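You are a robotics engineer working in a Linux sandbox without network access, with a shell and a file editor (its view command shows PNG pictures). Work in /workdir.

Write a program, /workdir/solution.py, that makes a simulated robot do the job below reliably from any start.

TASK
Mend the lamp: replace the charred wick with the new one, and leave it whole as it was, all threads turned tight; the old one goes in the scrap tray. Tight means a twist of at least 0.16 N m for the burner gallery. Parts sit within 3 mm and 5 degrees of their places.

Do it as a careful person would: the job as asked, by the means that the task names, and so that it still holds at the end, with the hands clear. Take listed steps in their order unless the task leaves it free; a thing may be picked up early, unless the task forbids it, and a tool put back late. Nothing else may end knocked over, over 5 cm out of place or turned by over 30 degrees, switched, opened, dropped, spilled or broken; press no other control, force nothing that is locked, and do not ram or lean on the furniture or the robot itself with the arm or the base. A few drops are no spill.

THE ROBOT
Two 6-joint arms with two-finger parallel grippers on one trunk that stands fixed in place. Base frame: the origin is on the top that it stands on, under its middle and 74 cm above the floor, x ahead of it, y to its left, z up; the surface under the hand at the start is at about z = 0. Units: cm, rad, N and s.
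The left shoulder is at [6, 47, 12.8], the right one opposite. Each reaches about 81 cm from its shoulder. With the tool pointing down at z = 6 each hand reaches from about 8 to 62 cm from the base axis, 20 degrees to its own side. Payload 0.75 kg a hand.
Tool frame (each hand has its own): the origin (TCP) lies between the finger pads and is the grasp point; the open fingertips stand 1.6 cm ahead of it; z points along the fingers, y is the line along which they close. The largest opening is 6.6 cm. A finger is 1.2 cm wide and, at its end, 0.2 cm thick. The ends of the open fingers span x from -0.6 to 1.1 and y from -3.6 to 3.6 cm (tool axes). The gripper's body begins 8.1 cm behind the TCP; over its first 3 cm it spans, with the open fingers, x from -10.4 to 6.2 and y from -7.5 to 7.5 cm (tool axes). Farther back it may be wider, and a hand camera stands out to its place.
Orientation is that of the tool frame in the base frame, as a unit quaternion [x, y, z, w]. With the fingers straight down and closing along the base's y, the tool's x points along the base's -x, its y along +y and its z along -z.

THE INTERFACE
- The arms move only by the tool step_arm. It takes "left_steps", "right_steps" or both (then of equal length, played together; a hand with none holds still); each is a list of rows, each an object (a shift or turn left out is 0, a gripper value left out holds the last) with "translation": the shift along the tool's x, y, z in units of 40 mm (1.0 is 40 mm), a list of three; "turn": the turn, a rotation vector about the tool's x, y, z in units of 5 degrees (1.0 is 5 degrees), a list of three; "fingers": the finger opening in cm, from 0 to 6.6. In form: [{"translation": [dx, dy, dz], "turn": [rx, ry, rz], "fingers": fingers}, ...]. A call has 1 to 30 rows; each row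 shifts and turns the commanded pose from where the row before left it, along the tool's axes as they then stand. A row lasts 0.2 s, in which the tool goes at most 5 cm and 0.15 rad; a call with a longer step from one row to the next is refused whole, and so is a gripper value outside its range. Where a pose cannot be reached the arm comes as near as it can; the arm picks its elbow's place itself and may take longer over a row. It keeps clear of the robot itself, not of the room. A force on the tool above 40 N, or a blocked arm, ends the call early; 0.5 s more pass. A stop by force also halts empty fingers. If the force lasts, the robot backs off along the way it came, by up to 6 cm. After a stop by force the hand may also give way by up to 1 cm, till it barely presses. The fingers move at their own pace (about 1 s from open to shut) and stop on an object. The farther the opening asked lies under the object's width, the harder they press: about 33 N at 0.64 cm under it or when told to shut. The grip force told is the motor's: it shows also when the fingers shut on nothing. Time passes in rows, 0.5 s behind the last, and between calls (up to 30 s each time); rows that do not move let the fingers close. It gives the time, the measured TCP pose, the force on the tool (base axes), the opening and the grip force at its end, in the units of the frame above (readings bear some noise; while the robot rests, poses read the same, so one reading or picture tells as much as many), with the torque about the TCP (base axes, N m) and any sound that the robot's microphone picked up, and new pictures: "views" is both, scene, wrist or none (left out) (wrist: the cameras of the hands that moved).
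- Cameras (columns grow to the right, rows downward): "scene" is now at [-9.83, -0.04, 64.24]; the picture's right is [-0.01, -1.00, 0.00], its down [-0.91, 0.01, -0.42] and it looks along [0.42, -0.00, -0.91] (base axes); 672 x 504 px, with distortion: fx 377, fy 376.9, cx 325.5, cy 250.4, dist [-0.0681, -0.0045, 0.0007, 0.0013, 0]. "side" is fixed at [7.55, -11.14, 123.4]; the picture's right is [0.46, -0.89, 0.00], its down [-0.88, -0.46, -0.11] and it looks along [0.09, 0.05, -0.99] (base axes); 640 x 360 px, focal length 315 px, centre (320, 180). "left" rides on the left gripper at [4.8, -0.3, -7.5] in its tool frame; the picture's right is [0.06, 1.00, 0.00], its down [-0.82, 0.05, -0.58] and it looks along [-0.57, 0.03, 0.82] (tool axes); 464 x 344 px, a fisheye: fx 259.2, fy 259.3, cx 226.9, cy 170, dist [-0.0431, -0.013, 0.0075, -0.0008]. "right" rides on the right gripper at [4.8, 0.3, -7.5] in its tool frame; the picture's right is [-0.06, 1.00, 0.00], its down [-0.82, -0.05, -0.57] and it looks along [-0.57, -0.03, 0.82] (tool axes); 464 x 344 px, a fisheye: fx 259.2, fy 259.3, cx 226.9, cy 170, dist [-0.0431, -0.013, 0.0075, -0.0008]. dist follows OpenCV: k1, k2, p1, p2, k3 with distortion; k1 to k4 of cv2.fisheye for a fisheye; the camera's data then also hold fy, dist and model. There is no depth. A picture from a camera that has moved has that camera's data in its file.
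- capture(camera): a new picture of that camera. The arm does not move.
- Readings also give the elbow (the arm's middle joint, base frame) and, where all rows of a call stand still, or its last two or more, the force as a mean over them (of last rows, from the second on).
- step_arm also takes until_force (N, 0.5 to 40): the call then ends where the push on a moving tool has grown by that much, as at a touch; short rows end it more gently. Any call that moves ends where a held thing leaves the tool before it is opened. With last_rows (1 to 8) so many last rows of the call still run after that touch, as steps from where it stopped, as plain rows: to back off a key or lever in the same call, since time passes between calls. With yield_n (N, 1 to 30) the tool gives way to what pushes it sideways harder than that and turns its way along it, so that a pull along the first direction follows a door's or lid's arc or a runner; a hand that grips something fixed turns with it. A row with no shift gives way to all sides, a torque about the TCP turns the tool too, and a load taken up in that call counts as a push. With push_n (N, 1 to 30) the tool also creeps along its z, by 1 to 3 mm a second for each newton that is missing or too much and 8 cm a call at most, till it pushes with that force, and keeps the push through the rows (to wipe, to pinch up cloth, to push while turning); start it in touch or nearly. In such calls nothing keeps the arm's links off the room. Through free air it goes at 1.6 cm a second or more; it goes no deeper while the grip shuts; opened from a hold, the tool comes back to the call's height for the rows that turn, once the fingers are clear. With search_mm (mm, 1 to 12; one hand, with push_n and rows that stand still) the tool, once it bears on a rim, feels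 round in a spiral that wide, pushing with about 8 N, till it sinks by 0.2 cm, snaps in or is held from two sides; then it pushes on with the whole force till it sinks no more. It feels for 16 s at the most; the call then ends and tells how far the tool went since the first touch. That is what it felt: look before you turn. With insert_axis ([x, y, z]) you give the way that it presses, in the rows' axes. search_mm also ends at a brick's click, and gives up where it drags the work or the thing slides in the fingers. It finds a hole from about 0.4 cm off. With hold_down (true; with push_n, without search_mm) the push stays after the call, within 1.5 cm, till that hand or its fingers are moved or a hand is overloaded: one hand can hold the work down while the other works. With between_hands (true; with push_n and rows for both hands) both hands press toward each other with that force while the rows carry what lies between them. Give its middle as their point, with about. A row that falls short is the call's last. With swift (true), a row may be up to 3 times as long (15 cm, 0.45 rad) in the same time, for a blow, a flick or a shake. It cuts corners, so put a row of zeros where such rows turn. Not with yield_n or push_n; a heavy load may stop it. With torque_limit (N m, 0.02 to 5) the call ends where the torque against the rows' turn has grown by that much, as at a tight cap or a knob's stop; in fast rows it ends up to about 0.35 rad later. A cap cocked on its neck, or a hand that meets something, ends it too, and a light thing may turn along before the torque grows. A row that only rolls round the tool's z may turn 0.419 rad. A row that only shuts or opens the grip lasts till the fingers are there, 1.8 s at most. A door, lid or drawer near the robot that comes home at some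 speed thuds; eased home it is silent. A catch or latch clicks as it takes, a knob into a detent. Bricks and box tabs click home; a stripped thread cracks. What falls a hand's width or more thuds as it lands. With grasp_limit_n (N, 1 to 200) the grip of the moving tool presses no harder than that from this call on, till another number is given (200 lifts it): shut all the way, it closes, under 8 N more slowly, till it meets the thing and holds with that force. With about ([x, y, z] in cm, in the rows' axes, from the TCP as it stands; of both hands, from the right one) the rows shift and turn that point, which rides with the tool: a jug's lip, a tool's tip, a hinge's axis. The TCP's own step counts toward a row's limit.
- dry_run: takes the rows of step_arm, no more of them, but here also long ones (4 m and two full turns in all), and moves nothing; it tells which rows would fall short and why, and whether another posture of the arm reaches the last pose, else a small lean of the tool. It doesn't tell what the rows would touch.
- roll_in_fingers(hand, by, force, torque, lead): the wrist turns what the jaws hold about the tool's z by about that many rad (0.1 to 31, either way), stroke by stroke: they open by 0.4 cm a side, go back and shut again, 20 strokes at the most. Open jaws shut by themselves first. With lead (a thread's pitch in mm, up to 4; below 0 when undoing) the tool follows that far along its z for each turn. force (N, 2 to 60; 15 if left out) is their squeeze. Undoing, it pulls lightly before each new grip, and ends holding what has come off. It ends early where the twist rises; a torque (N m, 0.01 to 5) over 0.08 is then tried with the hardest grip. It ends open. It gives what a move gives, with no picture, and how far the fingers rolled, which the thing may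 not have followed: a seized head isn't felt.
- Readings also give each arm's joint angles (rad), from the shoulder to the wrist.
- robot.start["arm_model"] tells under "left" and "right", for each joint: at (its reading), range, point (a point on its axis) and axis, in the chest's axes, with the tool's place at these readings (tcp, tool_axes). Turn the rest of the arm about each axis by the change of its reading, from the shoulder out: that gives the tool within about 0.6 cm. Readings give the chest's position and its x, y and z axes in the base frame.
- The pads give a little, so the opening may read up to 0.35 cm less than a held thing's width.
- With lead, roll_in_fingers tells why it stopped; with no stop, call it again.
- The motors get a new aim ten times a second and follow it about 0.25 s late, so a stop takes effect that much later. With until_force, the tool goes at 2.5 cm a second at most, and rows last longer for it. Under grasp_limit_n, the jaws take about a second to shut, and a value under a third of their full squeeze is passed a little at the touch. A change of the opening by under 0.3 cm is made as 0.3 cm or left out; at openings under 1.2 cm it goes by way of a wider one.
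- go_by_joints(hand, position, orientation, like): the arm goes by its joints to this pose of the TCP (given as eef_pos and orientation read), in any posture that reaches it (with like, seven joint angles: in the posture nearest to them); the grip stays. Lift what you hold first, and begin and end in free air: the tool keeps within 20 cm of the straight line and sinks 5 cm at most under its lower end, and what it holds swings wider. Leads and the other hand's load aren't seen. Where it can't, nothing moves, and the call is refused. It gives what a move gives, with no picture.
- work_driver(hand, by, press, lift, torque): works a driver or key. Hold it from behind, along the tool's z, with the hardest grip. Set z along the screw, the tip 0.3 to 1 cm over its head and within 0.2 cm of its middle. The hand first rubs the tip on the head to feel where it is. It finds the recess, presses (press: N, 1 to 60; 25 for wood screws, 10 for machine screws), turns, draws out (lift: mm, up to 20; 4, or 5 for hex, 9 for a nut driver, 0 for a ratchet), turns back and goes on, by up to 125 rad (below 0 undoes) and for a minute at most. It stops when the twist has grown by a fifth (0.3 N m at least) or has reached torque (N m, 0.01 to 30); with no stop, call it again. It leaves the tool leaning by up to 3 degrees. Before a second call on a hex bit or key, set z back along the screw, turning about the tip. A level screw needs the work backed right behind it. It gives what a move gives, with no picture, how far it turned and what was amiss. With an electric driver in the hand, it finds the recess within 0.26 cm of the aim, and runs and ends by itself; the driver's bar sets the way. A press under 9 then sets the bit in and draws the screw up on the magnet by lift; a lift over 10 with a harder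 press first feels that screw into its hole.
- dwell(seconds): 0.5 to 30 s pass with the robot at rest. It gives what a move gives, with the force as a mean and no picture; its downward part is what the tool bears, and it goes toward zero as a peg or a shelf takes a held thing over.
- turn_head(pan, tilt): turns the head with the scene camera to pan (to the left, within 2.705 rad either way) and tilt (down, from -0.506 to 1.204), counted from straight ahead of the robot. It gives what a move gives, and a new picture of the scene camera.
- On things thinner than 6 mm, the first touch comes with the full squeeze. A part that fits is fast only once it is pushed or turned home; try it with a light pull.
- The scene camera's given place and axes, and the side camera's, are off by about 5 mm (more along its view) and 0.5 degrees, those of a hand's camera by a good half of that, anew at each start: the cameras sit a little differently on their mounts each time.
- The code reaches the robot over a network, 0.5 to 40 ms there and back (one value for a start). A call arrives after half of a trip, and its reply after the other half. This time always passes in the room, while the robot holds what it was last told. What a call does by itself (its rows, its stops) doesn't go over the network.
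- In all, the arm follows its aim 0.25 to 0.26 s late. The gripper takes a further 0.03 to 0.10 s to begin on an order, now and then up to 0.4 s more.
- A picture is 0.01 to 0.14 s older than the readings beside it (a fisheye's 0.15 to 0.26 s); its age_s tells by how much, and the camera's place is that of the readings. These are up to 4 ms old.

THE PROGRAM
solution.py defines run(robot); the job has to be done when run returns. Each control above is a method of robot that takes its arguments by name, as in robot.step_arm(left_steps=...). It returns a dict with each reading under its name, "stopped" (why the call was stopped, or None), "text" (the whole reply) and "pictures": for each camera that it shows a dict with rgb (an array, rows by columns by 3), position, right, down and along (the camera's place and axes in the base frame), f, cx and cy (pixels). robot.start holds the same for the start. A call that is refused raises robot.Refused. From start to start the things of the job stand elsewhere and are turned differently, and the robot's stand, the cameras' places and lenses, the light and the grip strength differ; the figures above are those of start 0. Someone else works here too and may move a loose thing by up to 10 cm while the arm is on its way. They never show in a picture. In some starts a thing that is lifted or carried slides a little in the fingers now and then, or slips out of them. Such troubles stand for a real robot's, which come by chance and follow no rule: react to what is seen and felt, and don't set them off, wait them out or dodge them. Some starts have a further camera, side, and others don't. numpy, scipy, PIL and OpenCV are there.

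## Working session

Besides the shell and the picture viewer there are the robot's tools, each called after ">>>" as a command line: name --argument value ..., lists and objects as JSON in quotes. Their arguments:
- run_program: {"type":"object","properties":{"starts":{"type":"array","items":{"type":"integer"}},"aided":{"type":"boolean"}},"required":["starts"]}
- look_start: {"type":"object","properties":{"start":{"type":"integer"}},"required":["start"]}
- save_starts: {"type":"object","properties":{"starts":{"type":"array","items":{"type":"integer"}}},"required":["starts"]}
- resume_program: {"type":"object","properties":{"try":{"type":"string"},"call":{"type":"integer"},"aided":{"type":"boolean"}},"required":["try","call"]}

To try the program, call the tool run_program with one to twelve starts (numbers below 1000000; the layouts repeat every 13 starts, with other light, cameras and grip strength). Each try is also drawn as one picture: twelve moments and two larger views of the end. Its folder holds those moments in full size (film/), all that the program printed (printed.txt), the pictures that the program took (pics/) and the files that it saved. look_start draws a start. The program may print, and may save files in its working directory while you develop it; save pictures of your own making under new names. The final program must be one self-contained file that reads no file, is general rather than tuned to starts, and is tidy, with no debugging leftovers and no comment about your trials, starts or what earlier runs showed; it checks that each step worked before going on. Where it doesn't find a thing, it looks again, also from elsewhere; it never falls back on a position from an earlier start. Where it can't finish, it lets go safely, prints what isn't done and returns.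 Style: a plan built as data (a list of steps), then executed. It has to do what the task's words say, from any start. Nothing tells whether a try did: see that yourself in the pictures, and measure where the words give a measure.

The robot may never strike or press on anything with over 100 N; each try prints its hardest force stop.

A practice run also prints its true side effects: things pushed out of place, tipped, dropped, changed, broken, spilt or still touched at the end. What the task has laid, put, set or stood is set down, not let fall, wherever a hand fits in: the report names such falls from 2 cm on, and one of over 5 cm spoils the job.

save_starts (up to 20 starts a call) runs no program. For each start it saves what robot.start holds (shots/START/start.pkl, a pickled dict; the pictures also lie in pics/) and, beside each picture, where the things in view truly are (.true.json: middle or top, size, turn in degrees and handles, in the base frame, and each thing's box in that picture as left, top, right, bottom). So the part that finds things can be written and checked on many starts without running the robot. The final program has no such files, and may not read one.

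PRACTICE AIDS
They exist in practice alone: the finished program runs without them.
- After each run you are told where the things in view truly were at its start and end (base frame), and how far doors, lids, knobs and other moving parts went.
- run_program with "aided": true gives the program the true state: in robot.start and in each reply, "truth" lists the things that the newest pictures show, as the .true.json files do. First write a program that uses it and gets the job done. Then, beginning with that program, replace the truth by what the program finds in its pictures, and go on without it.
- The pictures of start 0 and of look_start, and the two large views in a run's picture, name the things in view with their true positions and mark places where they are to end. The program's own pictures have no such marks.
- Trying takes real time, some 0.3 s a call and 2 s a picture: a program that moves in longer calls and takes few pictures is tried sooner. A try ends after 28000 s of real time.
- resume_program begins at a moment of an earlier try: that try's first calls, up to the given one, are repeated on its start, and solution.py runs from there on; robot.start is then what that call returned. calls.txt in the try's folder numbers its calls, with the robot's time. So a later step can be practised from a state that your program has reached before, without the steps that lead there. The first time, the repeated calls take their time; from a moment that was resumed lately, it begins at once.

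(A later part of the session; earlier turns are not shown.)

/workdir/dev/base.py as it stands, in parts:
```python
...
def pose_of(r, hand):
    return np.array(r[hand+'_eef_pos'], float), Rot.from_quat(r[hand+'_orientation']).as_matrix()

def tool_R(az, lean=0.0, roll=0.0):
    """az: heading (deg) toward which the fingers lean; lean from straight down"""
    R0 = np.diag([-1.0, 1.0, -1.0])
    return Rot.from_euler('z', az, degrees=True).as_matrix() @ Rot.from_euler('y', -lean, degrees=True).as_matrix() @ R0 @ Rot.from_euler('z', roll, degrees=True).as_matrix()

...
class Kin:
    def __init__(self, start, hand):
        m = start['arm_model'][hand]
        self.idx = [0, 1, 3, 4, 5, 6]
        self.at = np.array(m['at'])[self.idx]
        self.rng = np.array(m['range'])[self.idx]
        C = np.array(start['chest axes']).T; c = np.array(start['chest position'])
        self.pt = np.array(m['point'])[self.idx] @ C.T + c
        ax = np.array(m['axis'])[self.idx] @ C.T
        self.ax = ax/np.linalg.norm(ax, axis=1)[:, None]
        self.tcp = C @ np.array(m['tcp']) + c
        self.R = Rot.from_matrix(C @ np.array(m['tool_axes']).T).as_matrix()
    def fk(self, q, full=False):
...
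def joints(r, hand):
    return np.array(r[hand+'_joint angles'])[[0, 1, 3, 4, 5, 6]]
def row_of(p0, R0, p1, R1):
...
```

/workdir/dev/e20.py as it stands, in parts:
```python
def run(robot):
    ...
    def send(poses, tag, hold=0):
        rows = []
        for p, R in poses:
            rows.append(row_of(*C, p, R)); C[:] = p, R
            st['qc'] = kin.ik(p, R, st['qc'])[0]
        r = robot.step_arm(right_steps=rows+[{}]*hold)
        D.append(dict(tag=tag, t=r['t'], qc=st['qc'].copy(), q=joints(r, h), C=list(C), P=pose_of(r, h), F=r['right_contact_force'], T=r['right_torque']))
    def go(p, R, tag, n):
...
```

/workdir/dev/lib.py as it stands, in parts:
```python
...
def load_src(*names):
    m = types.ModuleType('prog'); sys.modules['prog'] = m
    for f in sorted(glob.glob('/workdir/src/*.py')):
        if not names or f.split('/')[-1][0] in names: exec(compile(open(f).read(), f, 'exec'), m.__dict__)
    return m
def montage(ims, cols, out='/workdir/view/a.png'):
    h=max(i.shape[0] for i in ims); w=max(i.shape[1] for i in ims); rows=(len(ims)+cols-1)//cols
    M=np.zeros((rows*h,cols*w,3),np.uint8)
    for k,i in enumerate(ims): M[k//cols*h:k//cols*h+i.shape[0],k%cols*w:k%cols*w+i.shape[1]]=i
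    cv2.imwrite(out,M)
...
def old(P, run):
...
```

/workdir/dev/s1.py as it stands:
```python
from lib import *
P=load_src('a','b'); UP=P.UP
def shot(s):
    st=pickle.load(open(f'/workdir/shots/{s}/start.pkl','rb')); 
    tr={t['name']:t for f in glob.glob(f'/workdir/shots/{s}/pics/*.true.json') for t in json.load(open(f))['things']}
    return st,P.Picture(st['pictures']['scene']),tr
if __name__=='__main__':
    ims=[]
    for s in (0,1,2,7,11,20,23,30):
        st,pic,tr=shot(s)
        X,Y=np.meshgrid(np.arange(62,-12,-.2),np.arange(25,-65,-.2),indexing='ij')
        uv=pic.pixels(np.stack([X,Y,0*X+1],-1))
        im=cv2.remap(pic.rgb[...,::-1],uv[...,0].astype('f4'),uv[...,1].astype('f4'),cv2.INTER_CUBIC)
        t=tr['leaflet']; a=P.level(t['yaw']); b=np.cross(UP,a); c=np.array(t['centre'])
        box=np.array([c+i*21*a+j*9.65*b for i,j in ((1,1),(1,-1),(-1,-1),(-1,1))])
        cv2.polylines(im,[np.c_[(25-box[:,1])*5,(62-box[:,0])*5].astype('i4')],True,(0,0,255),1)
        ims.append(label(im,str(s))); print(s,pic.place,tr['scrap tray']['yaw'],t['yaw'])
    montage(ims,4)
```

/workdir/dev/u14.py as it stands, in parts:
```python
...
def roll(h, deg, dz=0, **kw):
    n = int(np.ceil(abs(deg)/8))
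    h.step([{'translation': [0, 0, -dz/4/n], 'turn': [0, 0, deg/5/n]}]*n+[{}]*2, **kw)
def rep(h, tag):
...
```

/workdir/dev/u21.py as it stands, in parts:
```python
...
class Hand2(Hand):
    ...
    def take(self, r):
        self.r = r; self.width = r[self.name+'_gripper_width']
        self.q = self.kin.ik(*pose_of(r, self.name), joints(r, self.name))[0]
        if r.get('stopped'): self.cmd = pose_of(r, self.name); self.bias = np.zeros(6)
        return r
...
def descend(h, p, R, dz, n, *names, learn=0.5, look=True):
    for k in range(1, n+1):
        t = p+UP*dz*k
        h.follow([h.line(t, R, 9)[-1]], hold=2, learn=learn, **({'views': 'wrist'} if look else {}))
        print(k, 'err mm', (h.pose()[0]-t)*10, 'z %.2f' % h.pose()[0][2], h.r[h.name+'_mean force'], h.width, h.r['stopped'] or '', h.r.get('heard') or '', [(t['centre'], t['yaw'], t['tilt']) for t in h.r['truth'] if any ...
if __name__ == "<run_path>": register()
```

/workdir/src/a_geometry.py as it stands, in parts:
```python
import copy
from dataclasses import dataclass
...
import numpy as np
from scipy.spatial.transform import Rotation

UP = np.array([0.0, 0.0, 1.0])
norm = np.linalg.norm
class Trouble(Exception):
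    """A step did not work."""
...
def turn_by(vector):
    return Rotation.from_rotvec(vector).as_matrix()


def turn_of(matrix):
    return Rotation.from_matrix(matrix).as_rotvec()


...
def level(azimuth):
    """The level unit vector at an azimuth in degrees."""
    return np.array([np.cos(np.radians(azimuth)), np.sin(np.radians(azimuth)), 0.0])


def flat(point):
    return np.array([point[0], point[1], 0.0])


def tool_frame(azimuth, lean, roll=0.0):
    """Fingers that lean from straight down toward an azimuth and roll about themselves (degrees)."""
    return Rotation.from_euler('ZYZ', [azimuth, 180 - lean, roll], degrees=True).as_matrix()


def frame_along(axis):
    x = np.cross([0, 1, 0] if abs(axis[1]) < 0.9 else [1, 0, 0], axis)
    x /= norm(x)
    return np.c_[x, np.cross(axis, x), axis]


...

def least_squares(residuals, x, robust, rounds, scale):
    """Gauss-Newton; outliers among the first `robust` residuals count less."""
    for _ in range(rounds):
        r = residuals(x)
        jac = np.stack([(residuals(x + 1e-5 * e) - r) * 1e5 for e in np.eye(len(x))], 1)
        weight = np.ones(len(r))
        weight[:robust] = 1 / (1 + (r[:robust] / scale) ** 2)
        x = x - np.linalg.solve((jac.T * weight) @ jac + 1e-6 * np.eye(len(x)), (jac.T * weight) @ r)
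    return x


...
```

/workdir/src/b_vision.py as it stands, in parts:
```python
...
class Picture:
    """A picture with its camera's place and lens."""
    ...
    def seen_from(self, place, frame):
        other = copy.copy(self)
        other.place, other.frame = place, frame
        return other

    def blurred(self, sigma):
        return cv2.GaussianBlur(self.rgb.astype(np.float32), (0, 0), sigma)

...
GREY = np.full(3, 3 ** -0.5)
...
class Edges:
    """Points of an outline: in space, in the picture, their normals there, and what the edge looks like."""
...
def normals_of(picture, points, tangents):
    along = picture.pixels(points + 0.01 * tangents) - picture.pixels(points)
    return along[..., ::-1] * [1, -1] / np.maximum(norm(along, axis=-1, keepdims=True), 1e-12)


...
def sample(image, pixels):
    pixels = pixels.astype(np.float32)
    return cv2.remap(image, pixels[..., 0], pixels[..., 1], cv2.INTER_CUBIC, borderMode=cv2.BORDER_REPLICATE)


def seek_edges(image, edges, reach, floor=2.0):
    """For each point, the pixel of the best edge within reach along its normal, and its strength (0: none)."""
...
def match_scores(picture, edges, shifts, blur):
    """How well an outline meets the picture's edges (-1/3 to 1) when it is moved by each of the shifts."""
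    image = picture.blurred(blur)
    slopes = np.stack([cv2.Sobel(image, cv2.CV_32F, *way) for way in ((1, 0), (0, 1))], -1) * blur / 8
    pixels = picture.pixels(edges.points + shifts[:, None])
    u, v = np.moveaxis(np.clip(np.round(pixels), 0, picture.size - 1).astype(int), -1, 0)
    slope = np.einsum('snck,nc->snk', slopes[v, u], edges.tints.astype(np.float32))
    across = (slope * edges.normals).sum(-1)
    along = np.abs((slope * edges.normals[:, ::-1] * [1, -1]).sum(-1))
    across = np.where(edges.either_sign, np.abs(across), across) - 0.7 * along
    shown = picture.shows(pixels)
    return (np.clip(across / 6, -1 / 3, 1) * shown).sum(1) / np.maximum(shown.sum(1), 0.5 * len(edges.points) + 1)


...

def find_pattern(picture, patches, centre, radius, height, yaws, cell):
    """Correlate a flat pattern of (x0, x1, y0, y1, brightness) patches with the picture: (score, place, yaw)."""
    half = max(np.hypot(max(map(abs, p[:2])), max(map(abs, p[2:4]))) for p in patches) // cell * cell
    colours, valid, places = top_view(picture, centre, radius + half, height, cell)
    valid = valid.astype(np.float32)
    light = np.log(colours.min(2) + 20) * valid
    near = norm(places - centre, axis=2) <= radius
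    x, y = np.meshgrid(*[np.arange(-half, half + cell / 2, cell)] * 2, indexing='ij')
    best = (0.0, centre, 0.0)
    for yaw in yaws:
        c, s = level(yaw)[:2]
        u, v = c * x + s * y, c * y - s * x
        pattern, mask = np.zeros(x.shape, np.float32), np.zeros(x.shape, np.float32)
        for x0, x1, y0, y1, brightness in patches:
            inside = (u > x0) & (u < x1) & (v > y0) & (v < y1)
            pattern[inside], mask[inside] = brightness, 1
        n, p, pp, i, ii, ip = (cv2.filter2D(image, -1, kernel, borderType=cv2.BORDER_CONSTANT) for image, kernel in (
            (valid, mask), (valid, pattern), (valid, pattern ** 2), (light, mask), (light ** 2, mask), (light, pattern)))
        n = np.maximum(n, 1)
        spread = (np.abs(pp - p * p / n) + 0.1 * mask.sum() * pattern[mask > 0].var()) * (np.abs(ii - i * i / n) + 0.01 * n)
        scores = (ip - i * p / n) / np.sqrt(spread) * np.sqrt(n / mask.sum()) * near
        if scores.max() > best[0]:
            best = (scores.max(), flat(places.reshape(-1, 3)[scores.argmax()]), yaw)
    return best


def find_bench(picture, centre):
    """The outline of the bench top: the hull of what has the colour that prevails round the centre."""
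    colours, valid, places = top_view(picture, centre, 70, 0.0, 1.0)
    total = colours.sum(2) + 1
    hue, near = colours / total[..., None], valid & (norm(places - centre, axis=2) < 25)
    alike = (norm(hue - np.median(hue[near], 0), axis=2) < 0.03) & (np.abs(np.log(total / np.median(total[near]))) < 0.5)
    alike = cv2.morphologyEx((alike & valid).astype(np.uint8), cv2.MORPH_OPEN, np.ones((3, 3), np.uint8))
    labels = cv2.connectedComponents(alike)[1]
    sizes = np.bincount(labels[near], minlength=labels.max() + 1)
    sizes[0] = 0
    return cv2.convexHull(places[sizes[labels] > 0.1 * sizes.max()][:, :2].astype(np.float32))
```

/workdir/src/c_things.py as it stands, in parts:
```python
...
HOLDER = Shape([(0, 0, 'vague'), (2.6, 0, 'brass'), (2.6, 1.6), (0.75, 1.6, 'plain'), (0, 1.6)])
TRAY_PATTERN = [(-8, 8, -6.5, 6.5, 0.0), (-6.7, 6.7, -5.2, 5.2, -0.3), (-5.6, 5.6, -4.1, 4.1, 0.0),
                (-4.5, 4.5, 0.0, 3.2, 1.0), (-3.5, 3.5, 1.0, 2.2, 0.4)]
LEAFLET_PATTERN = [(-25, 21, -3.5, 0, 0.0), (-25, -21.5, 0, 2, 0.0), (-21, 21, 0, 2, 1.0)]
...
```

View /workdir/view/a.png

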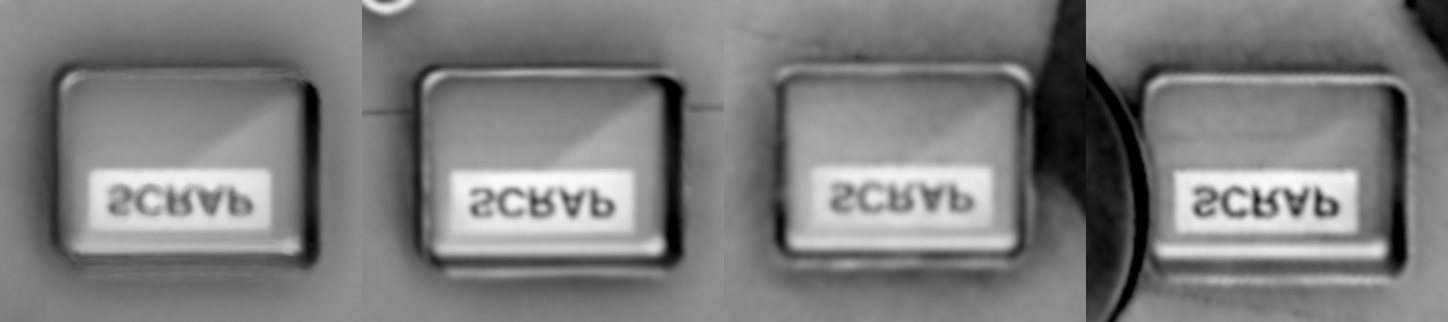

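```bash
cd /workdir/src; python3 - <<'E'
s=open('c_things.py').read()
s=s.replace("""[(-8, 8, -6.5, 6.5, 0.0), (-6.7, 6.7, -5.2, 5.2, -0.3), (-5.6, 5.6, -4.1, 4.1, 0.0),
                (-4.5, 4.5, 0.0, 3.2, 1.0), (-3.5, 3.5, 1.0, 2.2, 0.4)]""","""[(-8, 8, -6.5, 6.5, -0.15), (-7, 7, -5.6, 5.6, -0.5), (-5.8, 5.8, -4.4, 4.6, 0.15),
                (-4.5, 4.5, 0.45, 3.55, 1.0), (-3.7, 3.7, 1.3, 2.7, 0.35)]""")
open('c_things.py','w').write(s)
s=open('b_vision.py').read()
s=s.replace("def find_pattern(picture, patches, centre, radius, height, yaws, cell):","def find_pattern(picture, patches, centre, radius, height, yaws, cell, bench):")
s=s.replace("near = norm(places - centre, axis=2) <= radius\n    x, y","near = (norm(places - centre, axis=2) <= radius) & (depth_in(bench, places) > 4)\n    x, y")
s=s.replace("""    return (np.clip(across / 6, -1 / 3, 1) * shown).sum(1) / np.maximum(shown.sum(1), 0.5 * len(edges.points) + 1)""","""    return (np.clip(across / 6, -1 / 3, 1) * shown).sum(1) / (shown.sum(1) + 1) ** 0.7""")
s=s.replace("How well an outline meets the picture's edges (-1/3 to 1) when","How well an outline meets the picture's edges when")
s=s.replace("    return cv2.convexHull(places[sizes[labels] > 0.1 * sizes.max()][:, :2].astype(np.float32))","    return ConvexHull(places[sizes[labels] > 0.1 * sizes.max()][:, :2]).equations")
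s=s.replace('"""The outline of the bench top:','"""The sides of the bench top:')
open('b_vision.py','w').write(s)
s=open('a_geometry.py').read()
s=s.replace("from scipy.spatial.transform","from scipy.spatial import ConvexHull\nfrom scipy.spatial.transform")
s=s.replace("def least_squares(",'''def depth_in(sides, points):
    """How far points lie inside a convex figure, given as ConvexHull gives its sides; negative outside."""
    size = sides.shape[1] - 1
    return -(points[..., :size] @ sides[:, :size].T + sides[:, size]).max(-1)


def least_squares(''')
open('a_geometry.py','w').write(s)
E
cat > d_arm.py <<'E'
# ---------------------------------------------------------------- the arms

JOINTS = [0, 1, 3, 4, 5, 6]                                  # the third of the seven readings is no joint
PLAY = np.array([5.0, 7.5, 8.0, 2.0, 2.5, 3.5]) * 1e-3       # rad by which friction holds a joint behind its order
LEAST_MOVE = np.array([1.0, 0.9, 1.2, 2.0, 2.0, 4.0]) * 1e-3
OPEN = 6.6

# The inner edge of a finger as its camera sees it, and the outlines of what it hides (tool frame, jaws shut).
FINGER_EDGE = np.array([(1.604, 1.971, -2.2), (0.886, 0.028, 1.704), (-0.11, -0.005, 1.615), (-2.562, 0.69, -5.0)])
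FINGER_OUTLINES = [np.vstack([FINGER_EDGE, [(-3.1, 0.85, -6.6), (-3, 4, -7), (1.8, 2.9, -4)]]),
                   np.array([(2.1, 0.9, -3.2), (2.1, 3.2, -3.2), (2.1, 3.4, -4.8), (0, 4, -7.2), (-3, 4, -7.2),
                             (-3, 0.9, -7.2)])]

# Balls (x, y, z, radius) that fill a finger and the rest of the hand, in the tool frame.
FINGER_BALLS = np.array([(0.4, 0.2, 1.1, 0.7), (0.2, 0.7, -0.6, 1.2), (0, 1.2, -2.6, 1.8), (-1, 1.4, -5.2, 1.9),
                         (1, 1.4, -5.2, 1.9)])
HAND_BALLS = np.array([(-0.3, y, -8.7, 2.1) for y in (-5.8, -3, 0, 3, 5.8)]
                      + [(4.7, y, -8.4, 1.8) for y in (-1, 1)] + [(3.8, 0, -10.5, 2.0)]
                      + [(x, 0, -11.5, 2.7) for x in (-5, -8.2)] + [(0, 0, z, 3.8) for z in (-13, -16.5, -20)])


class Chain:
    """The kinematics of one arm; joint angles may come in batches."""

    def __init__(self, start, side):
        model = {key: np.array(value) for key, value in start['arm_model'][side].items()}
        chest, axes = np.array(start['chest position']), np.array(start['chest axes'])
        self.zero, self.range = model['at'][JOINTS], model['range'][JOINTS]
        self.points, self.axes = model['point'][JOINTS] @ axes + chest, model['axis'][JOINTS] @ axes
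        self.axes /= norm(self.axes, axis=1, keepdims=True)
        self.skews = np.cross(np.eye(3), self.axes[:, None])
        self.tcp = model['tcp'] @ axes + chest
        self.tool = Rotation.from_matrix((model['tool_axes'] @ axes).T).as_matrix()
        self.shoulder = self.points[1]

    def corrected(self, errors):
        """The chain with six joint offsets and a turn of the tool."""
        other = copy.copy(self)
        other.zero, other.tool = self.zero - errors[:6], self.tool @ turn_by(errors[6:9])
        return other

    def links(self, q):
        """The tool's place and frame, and a point and the axis of each joint."""
        angle = (q - self.zero)[..., None, None]
        turns = np.eye(3) + np.sin(angle) * self.skews + (1 - np.cos(angle)) * self.skews @ self.skews
        frame, shift, points, axes = turns[..., 0, :, :] * 0 + np.eye(3), 0.0, [], []
        for i in range(6):
            points.append(frame @ self.points[i] + shift)
            axes.append(frame @ self.axes[i])
            frame = frame @ turns[..., i, :, :]
            shift = points[-1] - frame @ self.points[i]
        return frame @ self.tcp + shift, frame @ self.tool, np.stack(points, -2), np.stack(axes, -2)

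    def pose(self, q):
        return self.links(q)[:2]

    def heading(self, point):
        away = point - self.shoulder
        return np.degrees(np.arctan2(away[..., 1], away[..., 0]))

    def solve(self, place, frame, q, locked=()):
        """Joint angles for a pose, from q on, and by how much (cm) they miss it."""
        for _ in range(40):
            tcp, tool, points, axes = self.links(q)
            miss = np.concatenate([place - tcp, 20 * turn_of(frame @ np.swapaxes(tool, -1, -2))], -1)
            jac = np.concatenate([np.cross(axes, tcp[..., None, :] - points), 20 * axes], -1)
            jac[..., list(locked), :] = 0
            step = np.linalg.solve(jac @ np.swapaxes(jac, -1, -2) + 0.5 * np.eye(6), jac @ miss[..., None])[..., 0]
            most = np.abs(step).max(-1, keepdims=True)
            q = np.clip(q + step / np.maximum(1, most / 0.3), self.range[:, 0] + 0.02, self.range[:, 1] - 0.02)
            if most.max() < 2e-5:
                break
        return q, norm(miss, axis=-1)

    def posture(self, place, frame):
        """Joint angles for a pose with the elbow up and the forearm unrolled, and their miss."""
        heading = np.radians(self.heading(place - 20 * frame[..., 2]))
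        twist = heading - np.arctan2(-frame[..., 0, 1], frame[..., 1, 1]) + np.pi
        q = np.zeros(heading.shape + (6,)) + [0, 0, 1.2, 0, 1.2, 0]
        q[..., 0], q[..., 5] = heading, twist % (2 * np.pi) - np.pi
        return self.solve(place, frame, self.solve(place, frame, q, locked=[3])[0])

    def balls(self, q, opening, load=()):
        """Centres and radii of balls that fill the forearm, the hand and its load."""
        tcp, tool, points, _ = self.links(q)
        finger = FINGER_BALLS + [0, opening / 2, 0, 0]
        local = np.vstack([finger, finger * [1, -1, 1, 1], HAND_BALLS, np.reshape(load, (-1, 4))])
        hand = tcp[..., None, :] + local[:, :3] @ np.swapaxes(tool, -1, -2)
        elbow, wrist = points[..., 2:3, :], (tcp - 20 * tool[..., 2])[..., None, :]
        forearm = elbow + np.linspace(0, 0.85, 6)[:, None] * (wrist - elbow)
        return np.concatenate([hand, forearm], -2), np.r_[local[:, 3], np.full(6, 4.5)]


class Arm:
    """One arm, steered by its joints so that their friction is made up for."""

    def __init__(self, robot, side):
        self.robot, self.side, self.other = robot, side, None
        self.motor = self.chain = Chain(robot.start, side)
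        self.errors = np.zeros(9)
        self.friction = np.c_[np.zeros(6), PLAY]                 # per joint: bias and play of its order
        self.doubt = np.array([np.diag([0.004, 0.25 * play]) ** 2 for play in PLAY])
        self.read(robot.start)
        self.order = self.q
        camera, (tcp, tool) = Picture(robot.start['pictures'][side]), self.motor.pose(self.q)
        self.mount = (tool.T @ (camera.place - tcp), tool.T @ camera.frame)

    def read(self, reply):
        own = {key[len(self.side) + 1:]: value for key, value in reply.items() if key.startswith(self.side + '_')}
        tool = Rotation.from_quat(own['orientation']).as_matrix()
        self.q = self.motor.solve(np.array(own['eef_pos']), tool, np.array(own['joint angles'])[JOINTS])[0]
        self.opening, self.torque = own['gripper_width'], np.array(own['torque'])
        self.force = np.array(own.get('mean force', own['contact_force']))
        self.heard = reply.get('heard')
        if reply.get('stopped'):
            self.order = self.q

    def send(self, rows, **options):
        for first in range(0, len(rows), 30):
            reply = self.robot.step_arm(**{self.side + '_steps': rows[first:first + 30]}, **options)
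            self.read(reply)
            self.other.read(reply)
            if reply['stopped']:
                raise Trouble(f"the {self.side} arm was stopped: {reply['stopped']}")
        return reply

    def pose(self):
        return self.chain.pose(self.q)

    def rows_to(self, order):
        """The rows that take the standing order to a new one."""
        count = int(np.abs(order - self.order).sum() / 0.14) + 1
        while True:
            places, frames = self.motor.pose(np.linspace(self.order, order, count + 1))
            shifts = np.einsum('nij,ni->nj', frames[:-1], np.diff(places, axis=0))
            if norm(shifts, axis=1).max() < 4.5:
                break
            count += 1
        turns = np.degrees(turn_of(np.swapaxes(frames[:-1], 1, 2) @ frames[1:]))
        self.order = order
        return [{'translation': (shift / 4).tolist(), 'turn': (turn / 5).tolist()} for shift, turn in zip(shifts, turns)]

    def follow(self, path, learn=True):
        """Go through a list of joint angles. In free air, learn from where the joints come to rest."""
        start = aim = self.q
        way, rows = np.zeros(6), []
        for q in path:
            moves = np.abs(q - aim) > LEAST_MOVE
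            way, aim = np.where(moves, np.sign(q - aim), way), np.where(moves, q, aim)
            rows += self.rows_to(aim + self.friction[:, 0] + way * self.friction[:, 1])
        self.send(rows + [{}, {}])
        if learn:
            self.doubt[:, 0, 0] += 4e-4 ** 2 + 3e-3 ** 2 * np.abs(self.q - start).sum()
            basis = np.c_[np.ones(6), way] * np.abs(way)[:, None]
            spread = np.einsum('jab,jb->ja', self.doubt, basis)
            gain = spread / ((spread * basis).sum(1, keepdims=True) + 2e-3 ** 2)
            self.friction += gain * np.clip(aim - self.q, -0.01, 0.01)[:, None]
            self.doubt -= gain[:, :, None] * spread[:, None, :]

    def relax(self):
        self.follow([self.q], learn=False)

    def line(self, place, frame, pace):
        """Joint angles along the straight way to a pose, `pace` cm a row."""
        tcp, tool = self.pose()
        turn = turn_of(tool.T @ frame)
        count = int(max(norm(place - tcp), 15 * norm(turn)) / pace) + 1
        path = [self.q]
        for share in np.arange(1, count + 1) / count:
            q, miss = self.chain.solve(tcp + share * (place - tcp), tool @ turn_by(share * turn), path[-1])
            if miss > 0.6:
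                raise Trouble(f'the {self.side} arm cannot reach {np.round(place)}')
            path.append(q)
        return path[1:]

    def move(self, place, frame=None, pace=1.2, within=0.3, learn=True):
        """Go straight to a pose, and correct till the tool is within so many cm."""
        frame = self.pose()[1] if frame is None else frame
        for _ in range(5):
            self.follow(self.line(place, frame, pace), learn)
            tcp, tool = self.pose()
            if norm(tcp - place) < within and np.degrees(norm(turn_of(tool.T @ frame))) < 0.3 + 3 * within:
                break

    def feel(self, goal, frame, way, start, beyond, lag=0.35, step=0.25):
        """Step along a line through the goal, from `start` cm before it, till the tool lags; tells how far past it got."""
        for ahead in np.arange(step - start, beyond + lag + step, step):
            self.follow([self.chain.solve(goal + ahead * way, frame, self.q)[0]], learn=False)
            past = (self.pose()[0] - goal) @ way
            if ahead - past > lag:
                break
        return past

    def jaws(self, opening, squeeze=200):
        self.send([{'fingers': float(min(opening, OPEN))}], grasp_limit_n=squeeze)
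        self.send([{}, {}])
        self.doubt[:, 0, 0] += 2e-3 ** 2

    def look(self):
        """A picture of the hand's camera, placed by the corrected chain, with the fingers masked."""
        picture = Picture(self.send([{}], views='wrist')['pictures'][self.side])
        picture.q, picture.opening = self.q, self.opening
        return self.placed(picture)

    def placed(self, picture):
        v, u = np.indices(picture.hidden.shape)
        mask = (np.hypot(u - picture.centre[0], v - picture.centre[1]) > 0.95 * picture.focal[0]).astype(np.uint8)
        for corners in FINGER_OUTLINES:
            border = np.linspace(corners, np.roll(corners, -1, 0), 8, axis=1).reshape(-1, 3) + [0, picture.opening / 2, 0]
            for mirror in (1, -1):
                pixels = picture.seen_from(*self.mount).pixels(border * [1, mirror, 1])
                cv2.fillPoly(mask, [np.round(pixels).astype(np.int32)], 1)
        picture.hidden = cv2.dilate(mask, np.ones((7, 7), np.uint8)) > 0
        tcp, tool = self.chain.pose(picture.q)
        return picture.seen_from(tcp + tool @ self.mount[0], tool @ self.mount[1])

    def find_mount(self, picture):
        """Correct the camera's place on the hand by the fingers' edges in a picture."""
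        points, tangents = [], []
        for mirror in (1, -1):
            corners = (FINGER_EDGE + [0, picture.opening / 2, 0]) * [1, mirror, 1]
            for a, b, span in zip(corners, corners[1:], [(0.3, 0.95, 16), (0.2, 0.8, 8), (0.04, 0.9, 24)]):
                points += [a + share * (b - a) for share in np.linspace(*span)]
                tangents += [mirror * (a - b)] * span[2]
        points, count, (place, frame) = np.array(points), len(points), self.mount
        normals = normals_of(picture.seen_from(place, frame), points, np.array(tangents))

        def pixels(x):
            return picture.seen_from(place + x[:3], frame @ turn_by(x[3:])).pixels(points)

        dim = cv2.GaussianBlur(np.minimum(picture.rgb.max(2), 100).astype(np.float32), (0, 0), 1.5)
        shifts = np.stack(np.meshgrid(*[np.arange(-0.8, 0.81, 0.16)] * 3), -1).reshape(-1, 1, 3)
        tried = picture.seen_from(place, frame).pixels(points - shifts)
        contrast = (sample(dim, tried + 2 * normals) - sample(dim, tried - 2 * normals)).mean(1)
        x = np.r_[shifts[contrast.argmax(), 0], 0, 0, 0]
        for reach in (5, 4, 3, 2, 2):
            edges = Edges(points, pixels(x), normals, np.tile(GREY, (count, 1)), np.zeros(count, bool))
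            targets, strength = seek_edges(picture.blurred(0.6), edges, reach, 6)
            x = least_squares(lambda x: np.r_[((pixels(x) - targets) * normals).sum(1) * (strength > 0) / 0.4,
                                              x / np.repeat([0.3, 0.005], 3)], x, count, 2, reach)
        self.mount = (place + x[:3], frame @ turn_by(x[3:]))

    def calibrate(self, views, landmark):
        """Fit the joints' offsets to views (q, Pose in the tool frame) of one upright point; tells where that lies."""
        q = np.array([q for q, _ in views])
        points, axes = np.array([(seen.foot, seen.axis) for _, seen in views]).transpose(1, 0, 2)[..., None]
        spreads = np.r_[0.04, 0.015, 0.015, [0.05] * 3, [0.005] * 3, 0.5, 0.5]

        def residuals(x):
            tcp, tool = self.motor.corrected(x).pose(q)
            off = tcp + (tool @ points)[..., 0] - landmark - flat(x[9:])
            return np.r_[off.ravel() / 0.1, (tool @ axes)[:, :2].ravel() / 0.004, x / spreads]

        x = least_squares(residuals, np.r_[self.errors, 0, 0], 5 * len(views), 6, 2.5)
        self.errors, self.chain = x[:9], self.motor.corrected(x)
        return landmark + flat(x[9:])


E
cat > e_room.py <<'E'
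# ---------------------------------------------------------------- room to move

# Upright cylinders (radius, bottom, top) round the lamp's axis and the robot's fixed parts.
BASE_BULK = [(6.3, 0, 9), (8.3, 7.5, 14)]
ARM_STAND = [(11.5, 0, 2), (7, 0, 17)]
TRUNK = [(5, 0, 11)]
MAST_BALLS = np.linspace((0, 0, 10, 3.8), (-12, 0, 60, 3.2), 18)


def bulk_of(shape, bottom=0.0):
    """Stacked cylinders (radius, bottom, top) that hold a shape."""
    cuts = np.linspace(0, shape.height, 4 if shape.radius > 4 else 2)
    radii, heights = shape.circles.T
    return [(radii[heights >= low - 1].max(), bottom + low, bottom + high) for low, high in zip(cuts, cuts[1:])]


def balls_of(shape, pose):
    """Points (balls without radius) round a shape in a pose."""
    points = [r * level(azimuth) + z * UP for r, low, high in bulk_of(shape)
              for z in np.linspace(low, high, 2 + int((high - low) / 3)) for azimuth in np.arange(0, 360, 360 / (6 + int(r)))]
    return np.c_[pose.foot + points @ frame_along(pose.axis).T, np.zeros(len(points))]


class Room:
    """What an arm has to keep clear of."""

    def __init__(self):
        self.cylinders, self.balls, self.hulls = np.zeros((0, 5)), MAST_BALLS, []

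    def add_cylinders(self, centre, cylinders):
        self.cylinders = np.vstack([self.cylinders] + [(*centre[:2], *cylinder) for cylinder in cylinders])

    def add_balls(self, centres, radii):
        self.balls = np.vstack([self.balls, np.c_[centres, radii]])

    def clearance(self, centres, radii, floor=True):
        """The least gap between a set of balls (or each of a batch of sets) and the room."""
        x, y, r, low, high = self.cylinders.T
        aside = np.hypot(centres[..., :1] - x, centres[..., 1:2] - y) - r
        over = np.maximum(low - centres[..., 2:], centres[..., 2:] - high)
        gaps = [(np.hypot(np.maximum(aside, 0), np.maximum(over, 0)) + np.minimum(np.maximum(aside, over), 0)).min(-1),
                (cdist(centres.reshape(-1, 3), self.balls[:, :3]) - self.balls[:, 3]).min(1).reshape(centres.shape[:-1])]
        gaps += [-depth_in(hull, centres) for hull in self.hulls] + [centres[..., 2]] * floor
        return (np.min(gaps, 0) - radii).min(-1)


def plan_route(arm, goal, room, load):
    """Joint angles by which the arm gets to the goal clear of the room: straight, or by one or two points."""
    chain, ends = arm.chain, np.array([arm.q, goal])
    places, frames = chain.pose(ends)
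    end_gaps = room.clearance(*chain.balls(ends, arm.opening, load))
    headings, reaches = chain.heading(places), norm(flat(chain.shoulder) - places * [1, 1, 0], axis=1)
    grid = np.stack(np.meshgrid(np.r_[headings, np.linspace(headings.min() - 12, headings.max() + 12, 4)],
                                np.r_[reaches, 22:56:8], np.r_[places[:, 2].max() + 2, 12:45:6]), -1).reshape(-1, 3)
    stops = flat(chain.shoulder) + [reach * level(heading) + height * UP for heading, reach, height in grid]
    nodes = [ends]
    for end in (0, 1):
        swing = np.radians(grid[:, :1] - headings[end])
        q, miss = chain.solve(stops, turn_by(swing * UP) @ frames[end], ends[end] + swing * np.eye(6)[0])
        nodes.append(q[miss < 0.3])
    nodes = np.vstack(nodes)
    gaps = room.clearance(*chain.balls(nodes, arm.opening, load))
    lengths = cdist(*[nodes * [45, 45, 35, 15, 20, 5]] * 2)

    for margin in (3.0, 2.0, 1.0):
        @functools.cache
        def free(a, b):
            path = np.linspace(nodes[a], nodes[b], int(lengths[a, b] / 1.5) + 2)
            need = np.min(end_gaps - 0.3 + 0.12 * cdist(chain.pose(path)[0], places), axis=1)
            return (room.clearance(*chain.balls(path, arm.opening, load)) > np.minimum(need, margin)).all()

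        if free(0, 1):
            return [goal]
        usable = np.flatnonzero(gaps > margin)
        costs = lengths[0, usable, None] + lengths[np.ix_(usable, usable)] + lengths[usable, 1]
        tries = 0
        for a, b in usable[np.c_[np.unravel_index(np.argsort(costs, axis=None), costs.shape)]]:
            if free(0, a) and free(b, 1):
                if free(a, b):
                    return [nodes[a], nodes[b], goal]
                tries += 1
                if tries > 300:
                    break
    raise Trouble(f'the {arm.side} arm finds no clear way to {np.round(places[1])}')


def eased_path(start, corners, pace):
    """Rows of joint angles through the corners, slowing down at each."""
    path = []
    for a, b in zip([start] + corners, corners):
        span = max(norm((b - a) * [50, 50, 40, 20, 25, 0]), 20 * abs(b - a)[5])
        shares = np.linspace(0, 1, int(1.5 * span / pace) + 2)[1:, None]
        path += list(a + shares ** 2 * (3 - 2 * shares) * (b - a))
    return path


E
sed -i 's/^import copy$/import copy\nimport functools/; s/^from scipy.spatial.transform/from scipy.spatial.distance import cdist\nfrom scipy.spatial.transform/' a_geometry.py
cd ../dev; cat > s4.py <<'E'
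from lib import *
P=load_src('a','b','c','d','e'); UP=P.UP
from s1 import shot
st=pickle.load(open(f'/workdir/shots/0/start.pkl','rb')); print(st['arm_model']['right'])
class Rb: start=st
a=P.Arm(Rb,'right'); print(a.q,a.mount,a.pose())
print(P.tool_frame(30,20,10)); import base; print(base.tool_R(30,20,10))
import time; t=time.time(); print(a.chain.posture(np.array([17,-3,12.]),P.tool_frame(76,10,150)),time.time()-t)
l=P.Arm(Rb,'left'); print(l.chain.posture(np.array([16,4,3.]),P.tool_frame(-84,58)))
R={r:old(P,r) for r in (7,8,12,13,21)}
room=P.Room(); ims=[]
for r,i in [(21,13),(21,19),(8,9),(7,20),(13,1),(13,2)]:
    pic=R[r][i]; im=pic.rgb[...,::-1].copy(); B=[*P.MAST_BALLS]
    for b in B:
        d=b[:3]-pic.place; F=P.frame_along(d/np.linalg.norm(d)); 
        if d@pic.frame[:,2]<5: continue
        cv2.polylines(im,[pic.pixels(b[:3]+b[3]*np.array([F@P.level(k) for k in range(0,360,20)])).astype('i4')],True,(0,255,255),1)
    for c,cs in (((0,0,0),P.TRUNK),((6,47,0),P.ARM_STAND),((6,-47,0),P.ARM_STAND)):
        if (np.array(c)-pic.place)@pic.frame[:,2]<10: continue
        for r_,z0,z1 in cs:
            for z in (z0,z1): cv2.polylines(im,[pic.pixels(np.array([c+r_*P.level(k)+z*UP for k in range(0,360,10)])).astype('i4')],True,(0,0,255),1)
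    ims.append(im[::-1,::-1])
st,pic,tr=shot(7); im=pic.rgb[...,::-1].copy()
for b in P.MAST_BALLS:
    d=b[:3]-pic.place; F=P.frame_along(d/np.linalg.norm(d)); cv2.polylines(im,[pic.pixels(b[:3]+b[3]*np.array([F@P.level(k) for k in range(0,360,20)])).astype('i4')],True,(0,255,255),1)
ims=ims[:4]+[im[-344:,:464],st['pictures']['side']['rgb'][:344,80:544,::-1] if 'side' in st['pictures'] else ims[4]]
montage(ims,3)
E
python3 s4.py
```

```text
{'at': [0.85556, -0.0171, 0.0, 1.31964, 0.00122, 1.85755, 0.8512], 'range': [[-3.05433, 3.05433], [-1.81514, 1.22173], [0.0, 0.0], [0.03491, 3.10669], [-3.05433, 3.05433], [-1.8326, 2.19911], [-3.05433, 3.05433]], 'point': [[6.0, -47.0, -4.8], [6.0, -47.0, 0.0], [6.0, -47.0, 0.0], [9.57, -42.89, 30.1], [22.21, -28.33, 35.4], [28.54, -21.05, 38.05], [28.4, -21.19, 27.58]], 'axis': [[0.0, 0.0, 1.0], [-0.755, 0.6558, 0.0], [0.0, 0.0, 0.0], [-0.755, 0.6558, 0.0], [0.6323, 0.728, 0.2651], [-0.7552, 0.6555, 0.0012], [-0.013, -0.0132, -0.9998]], 'slides': [False, False, False, False, False, False, False], 'tcp': [28.28, -21.32, 18.08], 'tool_axes': [[-0.9999, -0.0038, 0.0123], [-0.004, 0.9999, -0.0131], [-0.0122, -0.0132, -0.9998]]}
[ 0.86 -0.02  1.32  0.    1.86  0.85] (array([ 4.75,  0.34, -7.51]), array([[-0.06, -0.82, -0.57],
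       [ 1.  , -0.05, -0.03],
       [-0.  , -0.58,  0.82]])) (array([ 28.27, -21.32,  30.87]), array([[-1.  , -0.  , -0.01],
       [-0.  ,  1.  , -0.01],
       [ 0.01, -0.01, -1.  ]]))
[[-0.89 -0.35  0.3 ]
 [-0.31  0.93  0.17]
 [-0.34  0.06 -0.94]]
[[-0.89 -0.35  0.3 ]
 [-0.31  0.93  0.17]
 [-0.34  0.06 -0.94]]
(array([1.33, 0.25, 1.62, 0.  , 1.1 , 2.62]), np.float64(3.706599006932266e-05)) 0.005224704742431641
(array([ 1.27,  0.26,  2.4 , -0.33, -0.55,  0.18]), np.float64(1.3595142072790506e-05))
```

View /workdir/view/a.png

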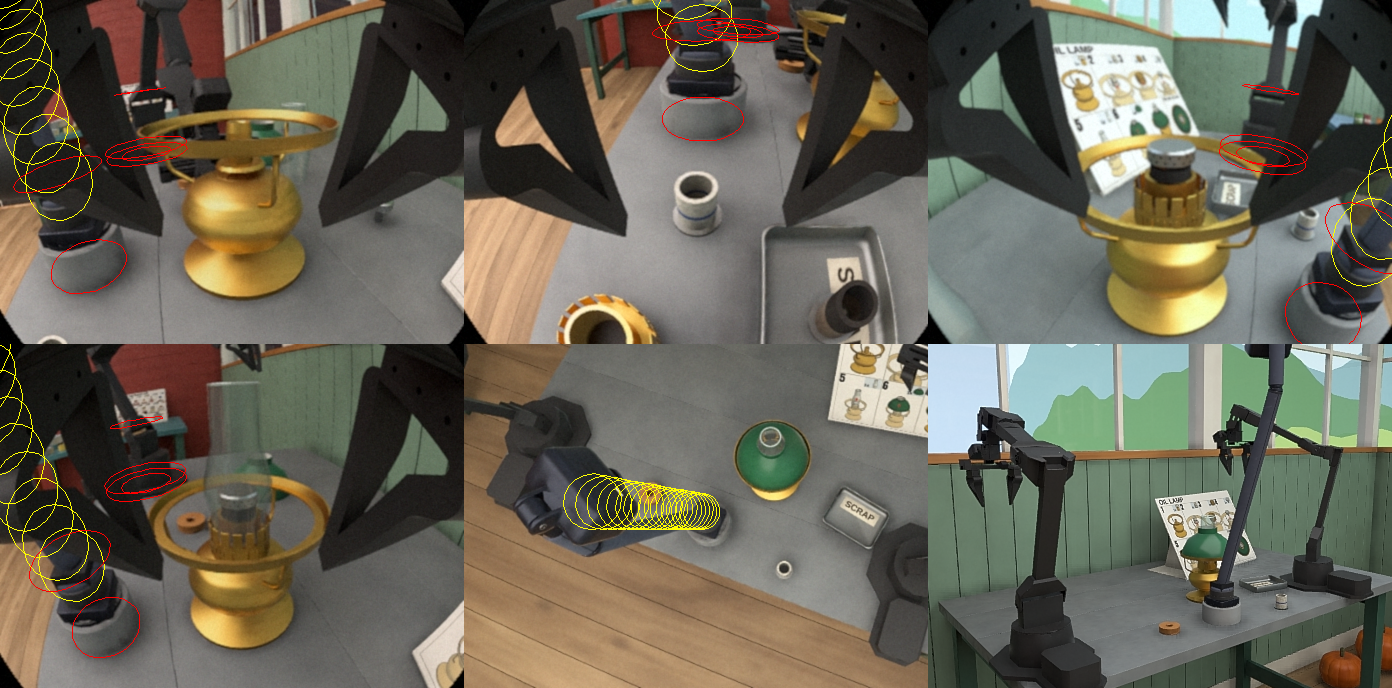

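```bash
cd /workdir/src; python3 - <<'E'
s=open('d_arm.py').read()
s=s.replace("q[..., 0], q[..., 5] = heading, twist % (2 * np.pi) - np.pi","q[..., 0], q[..., 5] = self.sense * heading, self.sense * (twist % (2 * np.pi) - np.pi)")
s=s.replace("        self.shoulder = self.points[1]\n","        self.shoulder, self.sense = self.points[1], np.sign(self.axes[0, 2])\n")
open('d_arm.py','w').write(s)
s=open('e_room.py').read()
s=s.replace("ends[end] + swing * np.eye(6)[0]","ends[end] + chain.sense * swing * np.eye(6)[0]")
s=s.replace("TRUNK = [(5, 0, 11)]","TRUNK = [(5.5, 0, 6), (4.3, 0, 12)]")
s=s.replace("MAST_BALLS = np.linspace((0, 0, 10, 3.8), (-12, 0, 60, 3.2), 18)","MAST_BALLS = np.vstack([np.linspace((0, 0, 10, 3), (-19, 0, 54, 3), 20), (-16, 0, 63, 10)])")
open('e_room.py','w').write(s)
E
cd ../dev; sed -i "s/print(st\['arm_model'\]\['right'\])/print(st['arm_model']['left']['axis'])/; s/^ims=ims\[:4\].*/ims=[ims[0],ims[2],ims[3],im[-344:,:464]]\nfor s in range(33):\n    st=pickle.load(open(f'\/workdir\/shots\/{s}\/start.pkl','rb')); print(s,st['chest position'],st['arm_model']['right']['point'][1],st['pictures']['scene']['position'],st['left_eef_pos'],st['right_eef_pos'],st['right_orientation'])/; s/montage(ims,3)/montage(ims,4)/" s4.py; python3 s4.py
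```

```text
[[0.0, 0.0, -1.0], [0.0041, 1.0, 0.0], [0.0, 0.0, 0.0], [0.0041, 1.0, 0.0], [-0.9692, 0.004, -0.2461], [0.0037, 1.0, 0.0017], [0.0212, -0.0018, 0.9998]]
[ 0.86 -0.02  1.32  0.    1.86  0.85] (array([ 4.75,  0.34, -7.51]), array([[-0.06, -0.82, -0.57],
       [ 1.  , -0.05, -0.03],
       [-0.  , -0.58,  0.82]])) (array([ 28.27, -21.32,  30.87]), array([[-1.  , -0.  , -0.01],
       [-0.  ,  1.  , -0.01],
       [ 0.01, -0.01, -1.  ]]))
[[-0.89 -0.35  0.3 ]
 [-0.31  0.93  0.17]
 [-0.34  0.06 -0.94]]
[[-0.89 -0.35  0.3 ]
 [-0.31  0.93  0.17]
 [-0.34  0.06 -0.94]]
(array([1.33, 0.25, 1.62, 0.  , 1.1 , 2.62]), np.float64(3.706599006932266e-05)) 0.0015873908996582031
(array([ 1.27,  0.26,  2.4 , -0.33, -0.55,  0.18]), np.float64(1.35953690019452e-05))
0 [0.01, -0.02, 12.8] [6.0, -47.0, 0.0] [-9.83 -0.04 64.24] [39.65, 46.91, 30.38] [28.27, -21.32, 30.87] [-0.002, 1.0, -0.007, -0.006]
1 [0.0, 0.0, 12.81] [6.0, -47.0, 0.0] [-9.6  -1.64 64.62] [39.67, 47.11, 30.21] [37.1, -41.79, 30.94] [0.0, 1.0, -0.002, -0.008]
2 [-0.01, 0.02, 12.81] [6.0, -47.0, 0.0] [-9.14 -1.41 65.01] [39.66, 46.83, 30.32] [29.8, -38.85, 30.99] [0.0, 1.0, -0.002, -0.008]
3 [0.0, 0.0, 12.8] [6.0, -47.0, 0.0] [-9.31 -1.2  64.59] [30.02, 47.13, 32.77] [29.14, -20.08, 33.21] [-0.003, 1.0, -0.007, -0.005]
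4 [-0.02, -0.01, 12.81] [6.0, -47.0, 0.0] [-9.81  0.59 64.27] [28.15, 6.84, 30.7] [29.12, -20.09, 30.85] [-0.002, 1.0, -0.008, -0.006]
5 [0.0, -0.0, 12.79] [6.0, -47.0, 0.0] [-10.24  -1.88  64.15] [25.99, 12.76, 30.82] [25.88, -12.8, 30.83] [-0.004, 1.0, -0.008, -0.005]
6 [0.01, -0.02, 12.79] [6.0, -47.0, 0.0] [-9.95 -2.16 64.45] [39.63, 47.07, 30.22] [34.8, -35.62, 30.96] [-0.001, 1.0, -0.002, -0.008]
7 [0.01, 0.01, 12.8] [6.0, -47.0, 0.0] [-18.59 -26.66 118.36] [30.04, 47.02, 32.42] [29.85, -35.46, 36.5] [0.0, 1.0, -0.003, -0.008]
8 [-0.01, -0.01, 12.79] [6.0, -47.0, 0.0] [-10.1    0.03  64.02] [27.01, 10.38, 30.76] [25.32, -13.89, 33.05] [-0.003, 1.0, -0.008, -0.006]
9 [0.01, 0.01, 12.79] [6.0, -47.0, 0.0] [-10.46  -1.85  63.98] [30.06, 46.98, 33.63] [28.45, -21.01, 34.2] [-0.003, 1.0, -0.007, -0.007]
10 [-0.0, -0.01, 12.82] [6.0, -47.0, 0.0] [-10.05  -1.12  64.14] [39.63, 46.98, 30.19] [35.44, -46.47, 30.94] [0.0, 1.0, -0.002, -0.008]
11 [0.0, 0.01, 12.8] [6.0, -47.0, 0.0] [-10.64  -4.19  64.82] [30.01, 47.08, 32.4] [33.46, -38.12, 30.96] [0.0, 1.0, -0.004, -0.008]
12 [0.0, -0.0, 12.8] [6.0, -47.0, 0.0] [-10.16   0.62  64.  ] [28.43, 6.03, 30.72] [29.4, -19.67, 33.54] [-0.003, 1.0, -0.008, -0.006]
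13 [-0.01, 0.02, 12.79] [6.0, -47.0, 0.0] [-10.38  -1.59  63.97] [39.69, 46.9, 30.34] [31.4, -27.71, 30.86] [-0.001, 1.0, -0.006, -0.008]
14 [-0.0, 0.0, 12.81] [6.0, -47.0, 0.0] [-10.39  -4.1   64.96] [30.04, 47.08, 33.61] [27.92, -31.24, 34.24] [-0.001, 1.0, -0.005, -0.007]
15 [-0.01, -0.01, 12.8] [6.0, -47.0, 0.0] [-10.42  -4.41  65.14] [39.66, 46.83, 30.31] [36.82, -45.37, 30.91] [-0.001, 1.0, 0.001, -0.01]
16 [0.01, 0.02, 12.8] [6.0, -47.0, 0.0] [-9.24  0.15 64.77] [39.67, 47.18, 30.28] [27.66, -22.08, 30.88] [-0.002, 1.0, -0.008, -0.006]
17 [0.01, 0.01, 12.79] [6.0, -47.0, 0.0] [-10.31   0.53  63.88] [28.08, 7.05, 30.76] [30.66, -17.66, 30.77] [-0.004, 1.0, -0.008, -0.007]
18 [-0.0, 0.01, 12.83] [6.0, -47.0, 0.0] [-9.68 -1.08 64.45] [25.98, 12.77, 30.81] [25.5, -13.55, 30.81] [-0.003, 1.0, -0.009, -0.005]
19 [-0.01, -0.01, 12.79] [6.0, -47.0, 0.0] [-10.43  -3.08  64.4 ] [39.65, 47.08, 30.12] [31.66, -27.34, 30.9] [-0.002, 1.0, -0.005, -0.008]
20 [0.01, 0.01, 12.81] [6.0, -47.0, 0.0] [-9.66 -1.78 64.61] [30.06, 47.04, 34.36] [29.03, -30.19, 34.92] [-0.001, 1.0, -0.005, -0.008]
21 [0.0, -0.01, 12.8] [6.0, -47.0, 0.0] [-9.63 -1.95 64.68] [26.92, 10.66, 30.76] [26.43, -11.48, 30.8] [-0.003, 1.0, -0.008, -0.005]
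22 [-0.01, 0.0, 12.8] [6.0, -47.0, 0.0] [-10.12  -0.58  64.02] [39.7, 47.01, 30.18] [28.44, -20.96, 30.89] [-0.003, 1.0, -0.006, -0.007]
23 [0.01, -0.01, 12.8] [6.0, -47.0, 0.0] [-10.16  -0.87  64.03] [29.95, 47.01, 32.35] [25.18, -33.46, 37.16] [-0.001, 1.0, -0.004, -0.006]
24 [-0.03, 0.0, 12.79] [6.0, -47.0, 0.0] [-10.75  -3.69  64.45] [30.05, 47.07, 33.26] [32.1, -35.56, 33.58] [0.0, 1.0, -0.005, -0.007]
25 [0.0, 0.0, 12.8] [6.0, -47.0, 0.0] [-9.49 -1.35 64.67] [27.97, 7.39, 30.74] [30.43, -17.98, 30.84] [-0.002, 1.0, -0.008, -0.006]
26 [-0.01, -0.0, 12.8] [6.0, -47.0, 0.0] [-10.27  -2.71  64.38] [39.65, 46.89, 30.39] [31.76, -27.26, 30.91] [-0.002, 1.0, -0.006, -0.007]
27 [-0.01, 0.01, 12.8] [6.0, -47.0, 0.0] [-11.21  -3.89  64.24] [39.68, 47.11, 30.24] [35.55, -42.49, 30.98] [-0.001, 1.0, -0.003, -0.007]
28 [-0.01, -0.0, 12.79] [6.0, -47.0, 0.0] [-10.79  -3.76  64.46] [39.66, 46.83, 30.34] [32.25, -45.12, 30.96] [0.0, 1.0, -0.001, -0.009]
29 [-0.0, -0.01, 12.81] [6.0, -47.0, 0.0] [-9.64 -1.   64.46] [28.33, 6.23, 30.92] [30.51, -17.87, 30.82] [-0.003, 1.0, -0.008, -0.006]
30 [0.01, -0.01, 12.81] [6.0, -47.0, 0.0] [-10.63  -2.    63.88] [39.69, 46.91, 30.01] [30.4, -18.11, 30.77] [-0.003, 1.0, -0.007, -0.007]
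31 [-0.01, -0.0, 12.81] [6.0, -47.0, 0.0] [-9.53 -2.36 64.89] [27.81, 7.95, 30.67] [25.49, -13.57, 30.81] [-0.003, 1.0, -0.009, -0.005]
32 [0.01, -0.0, 12.81] [6.0, -47.0, 0.0] [-10.69  -2.13  63.89] [39.67, 47.08, 30.12] [27.61, -22.18, 30.96] [-0.003, 1.0, -0.005, -0.006]
```

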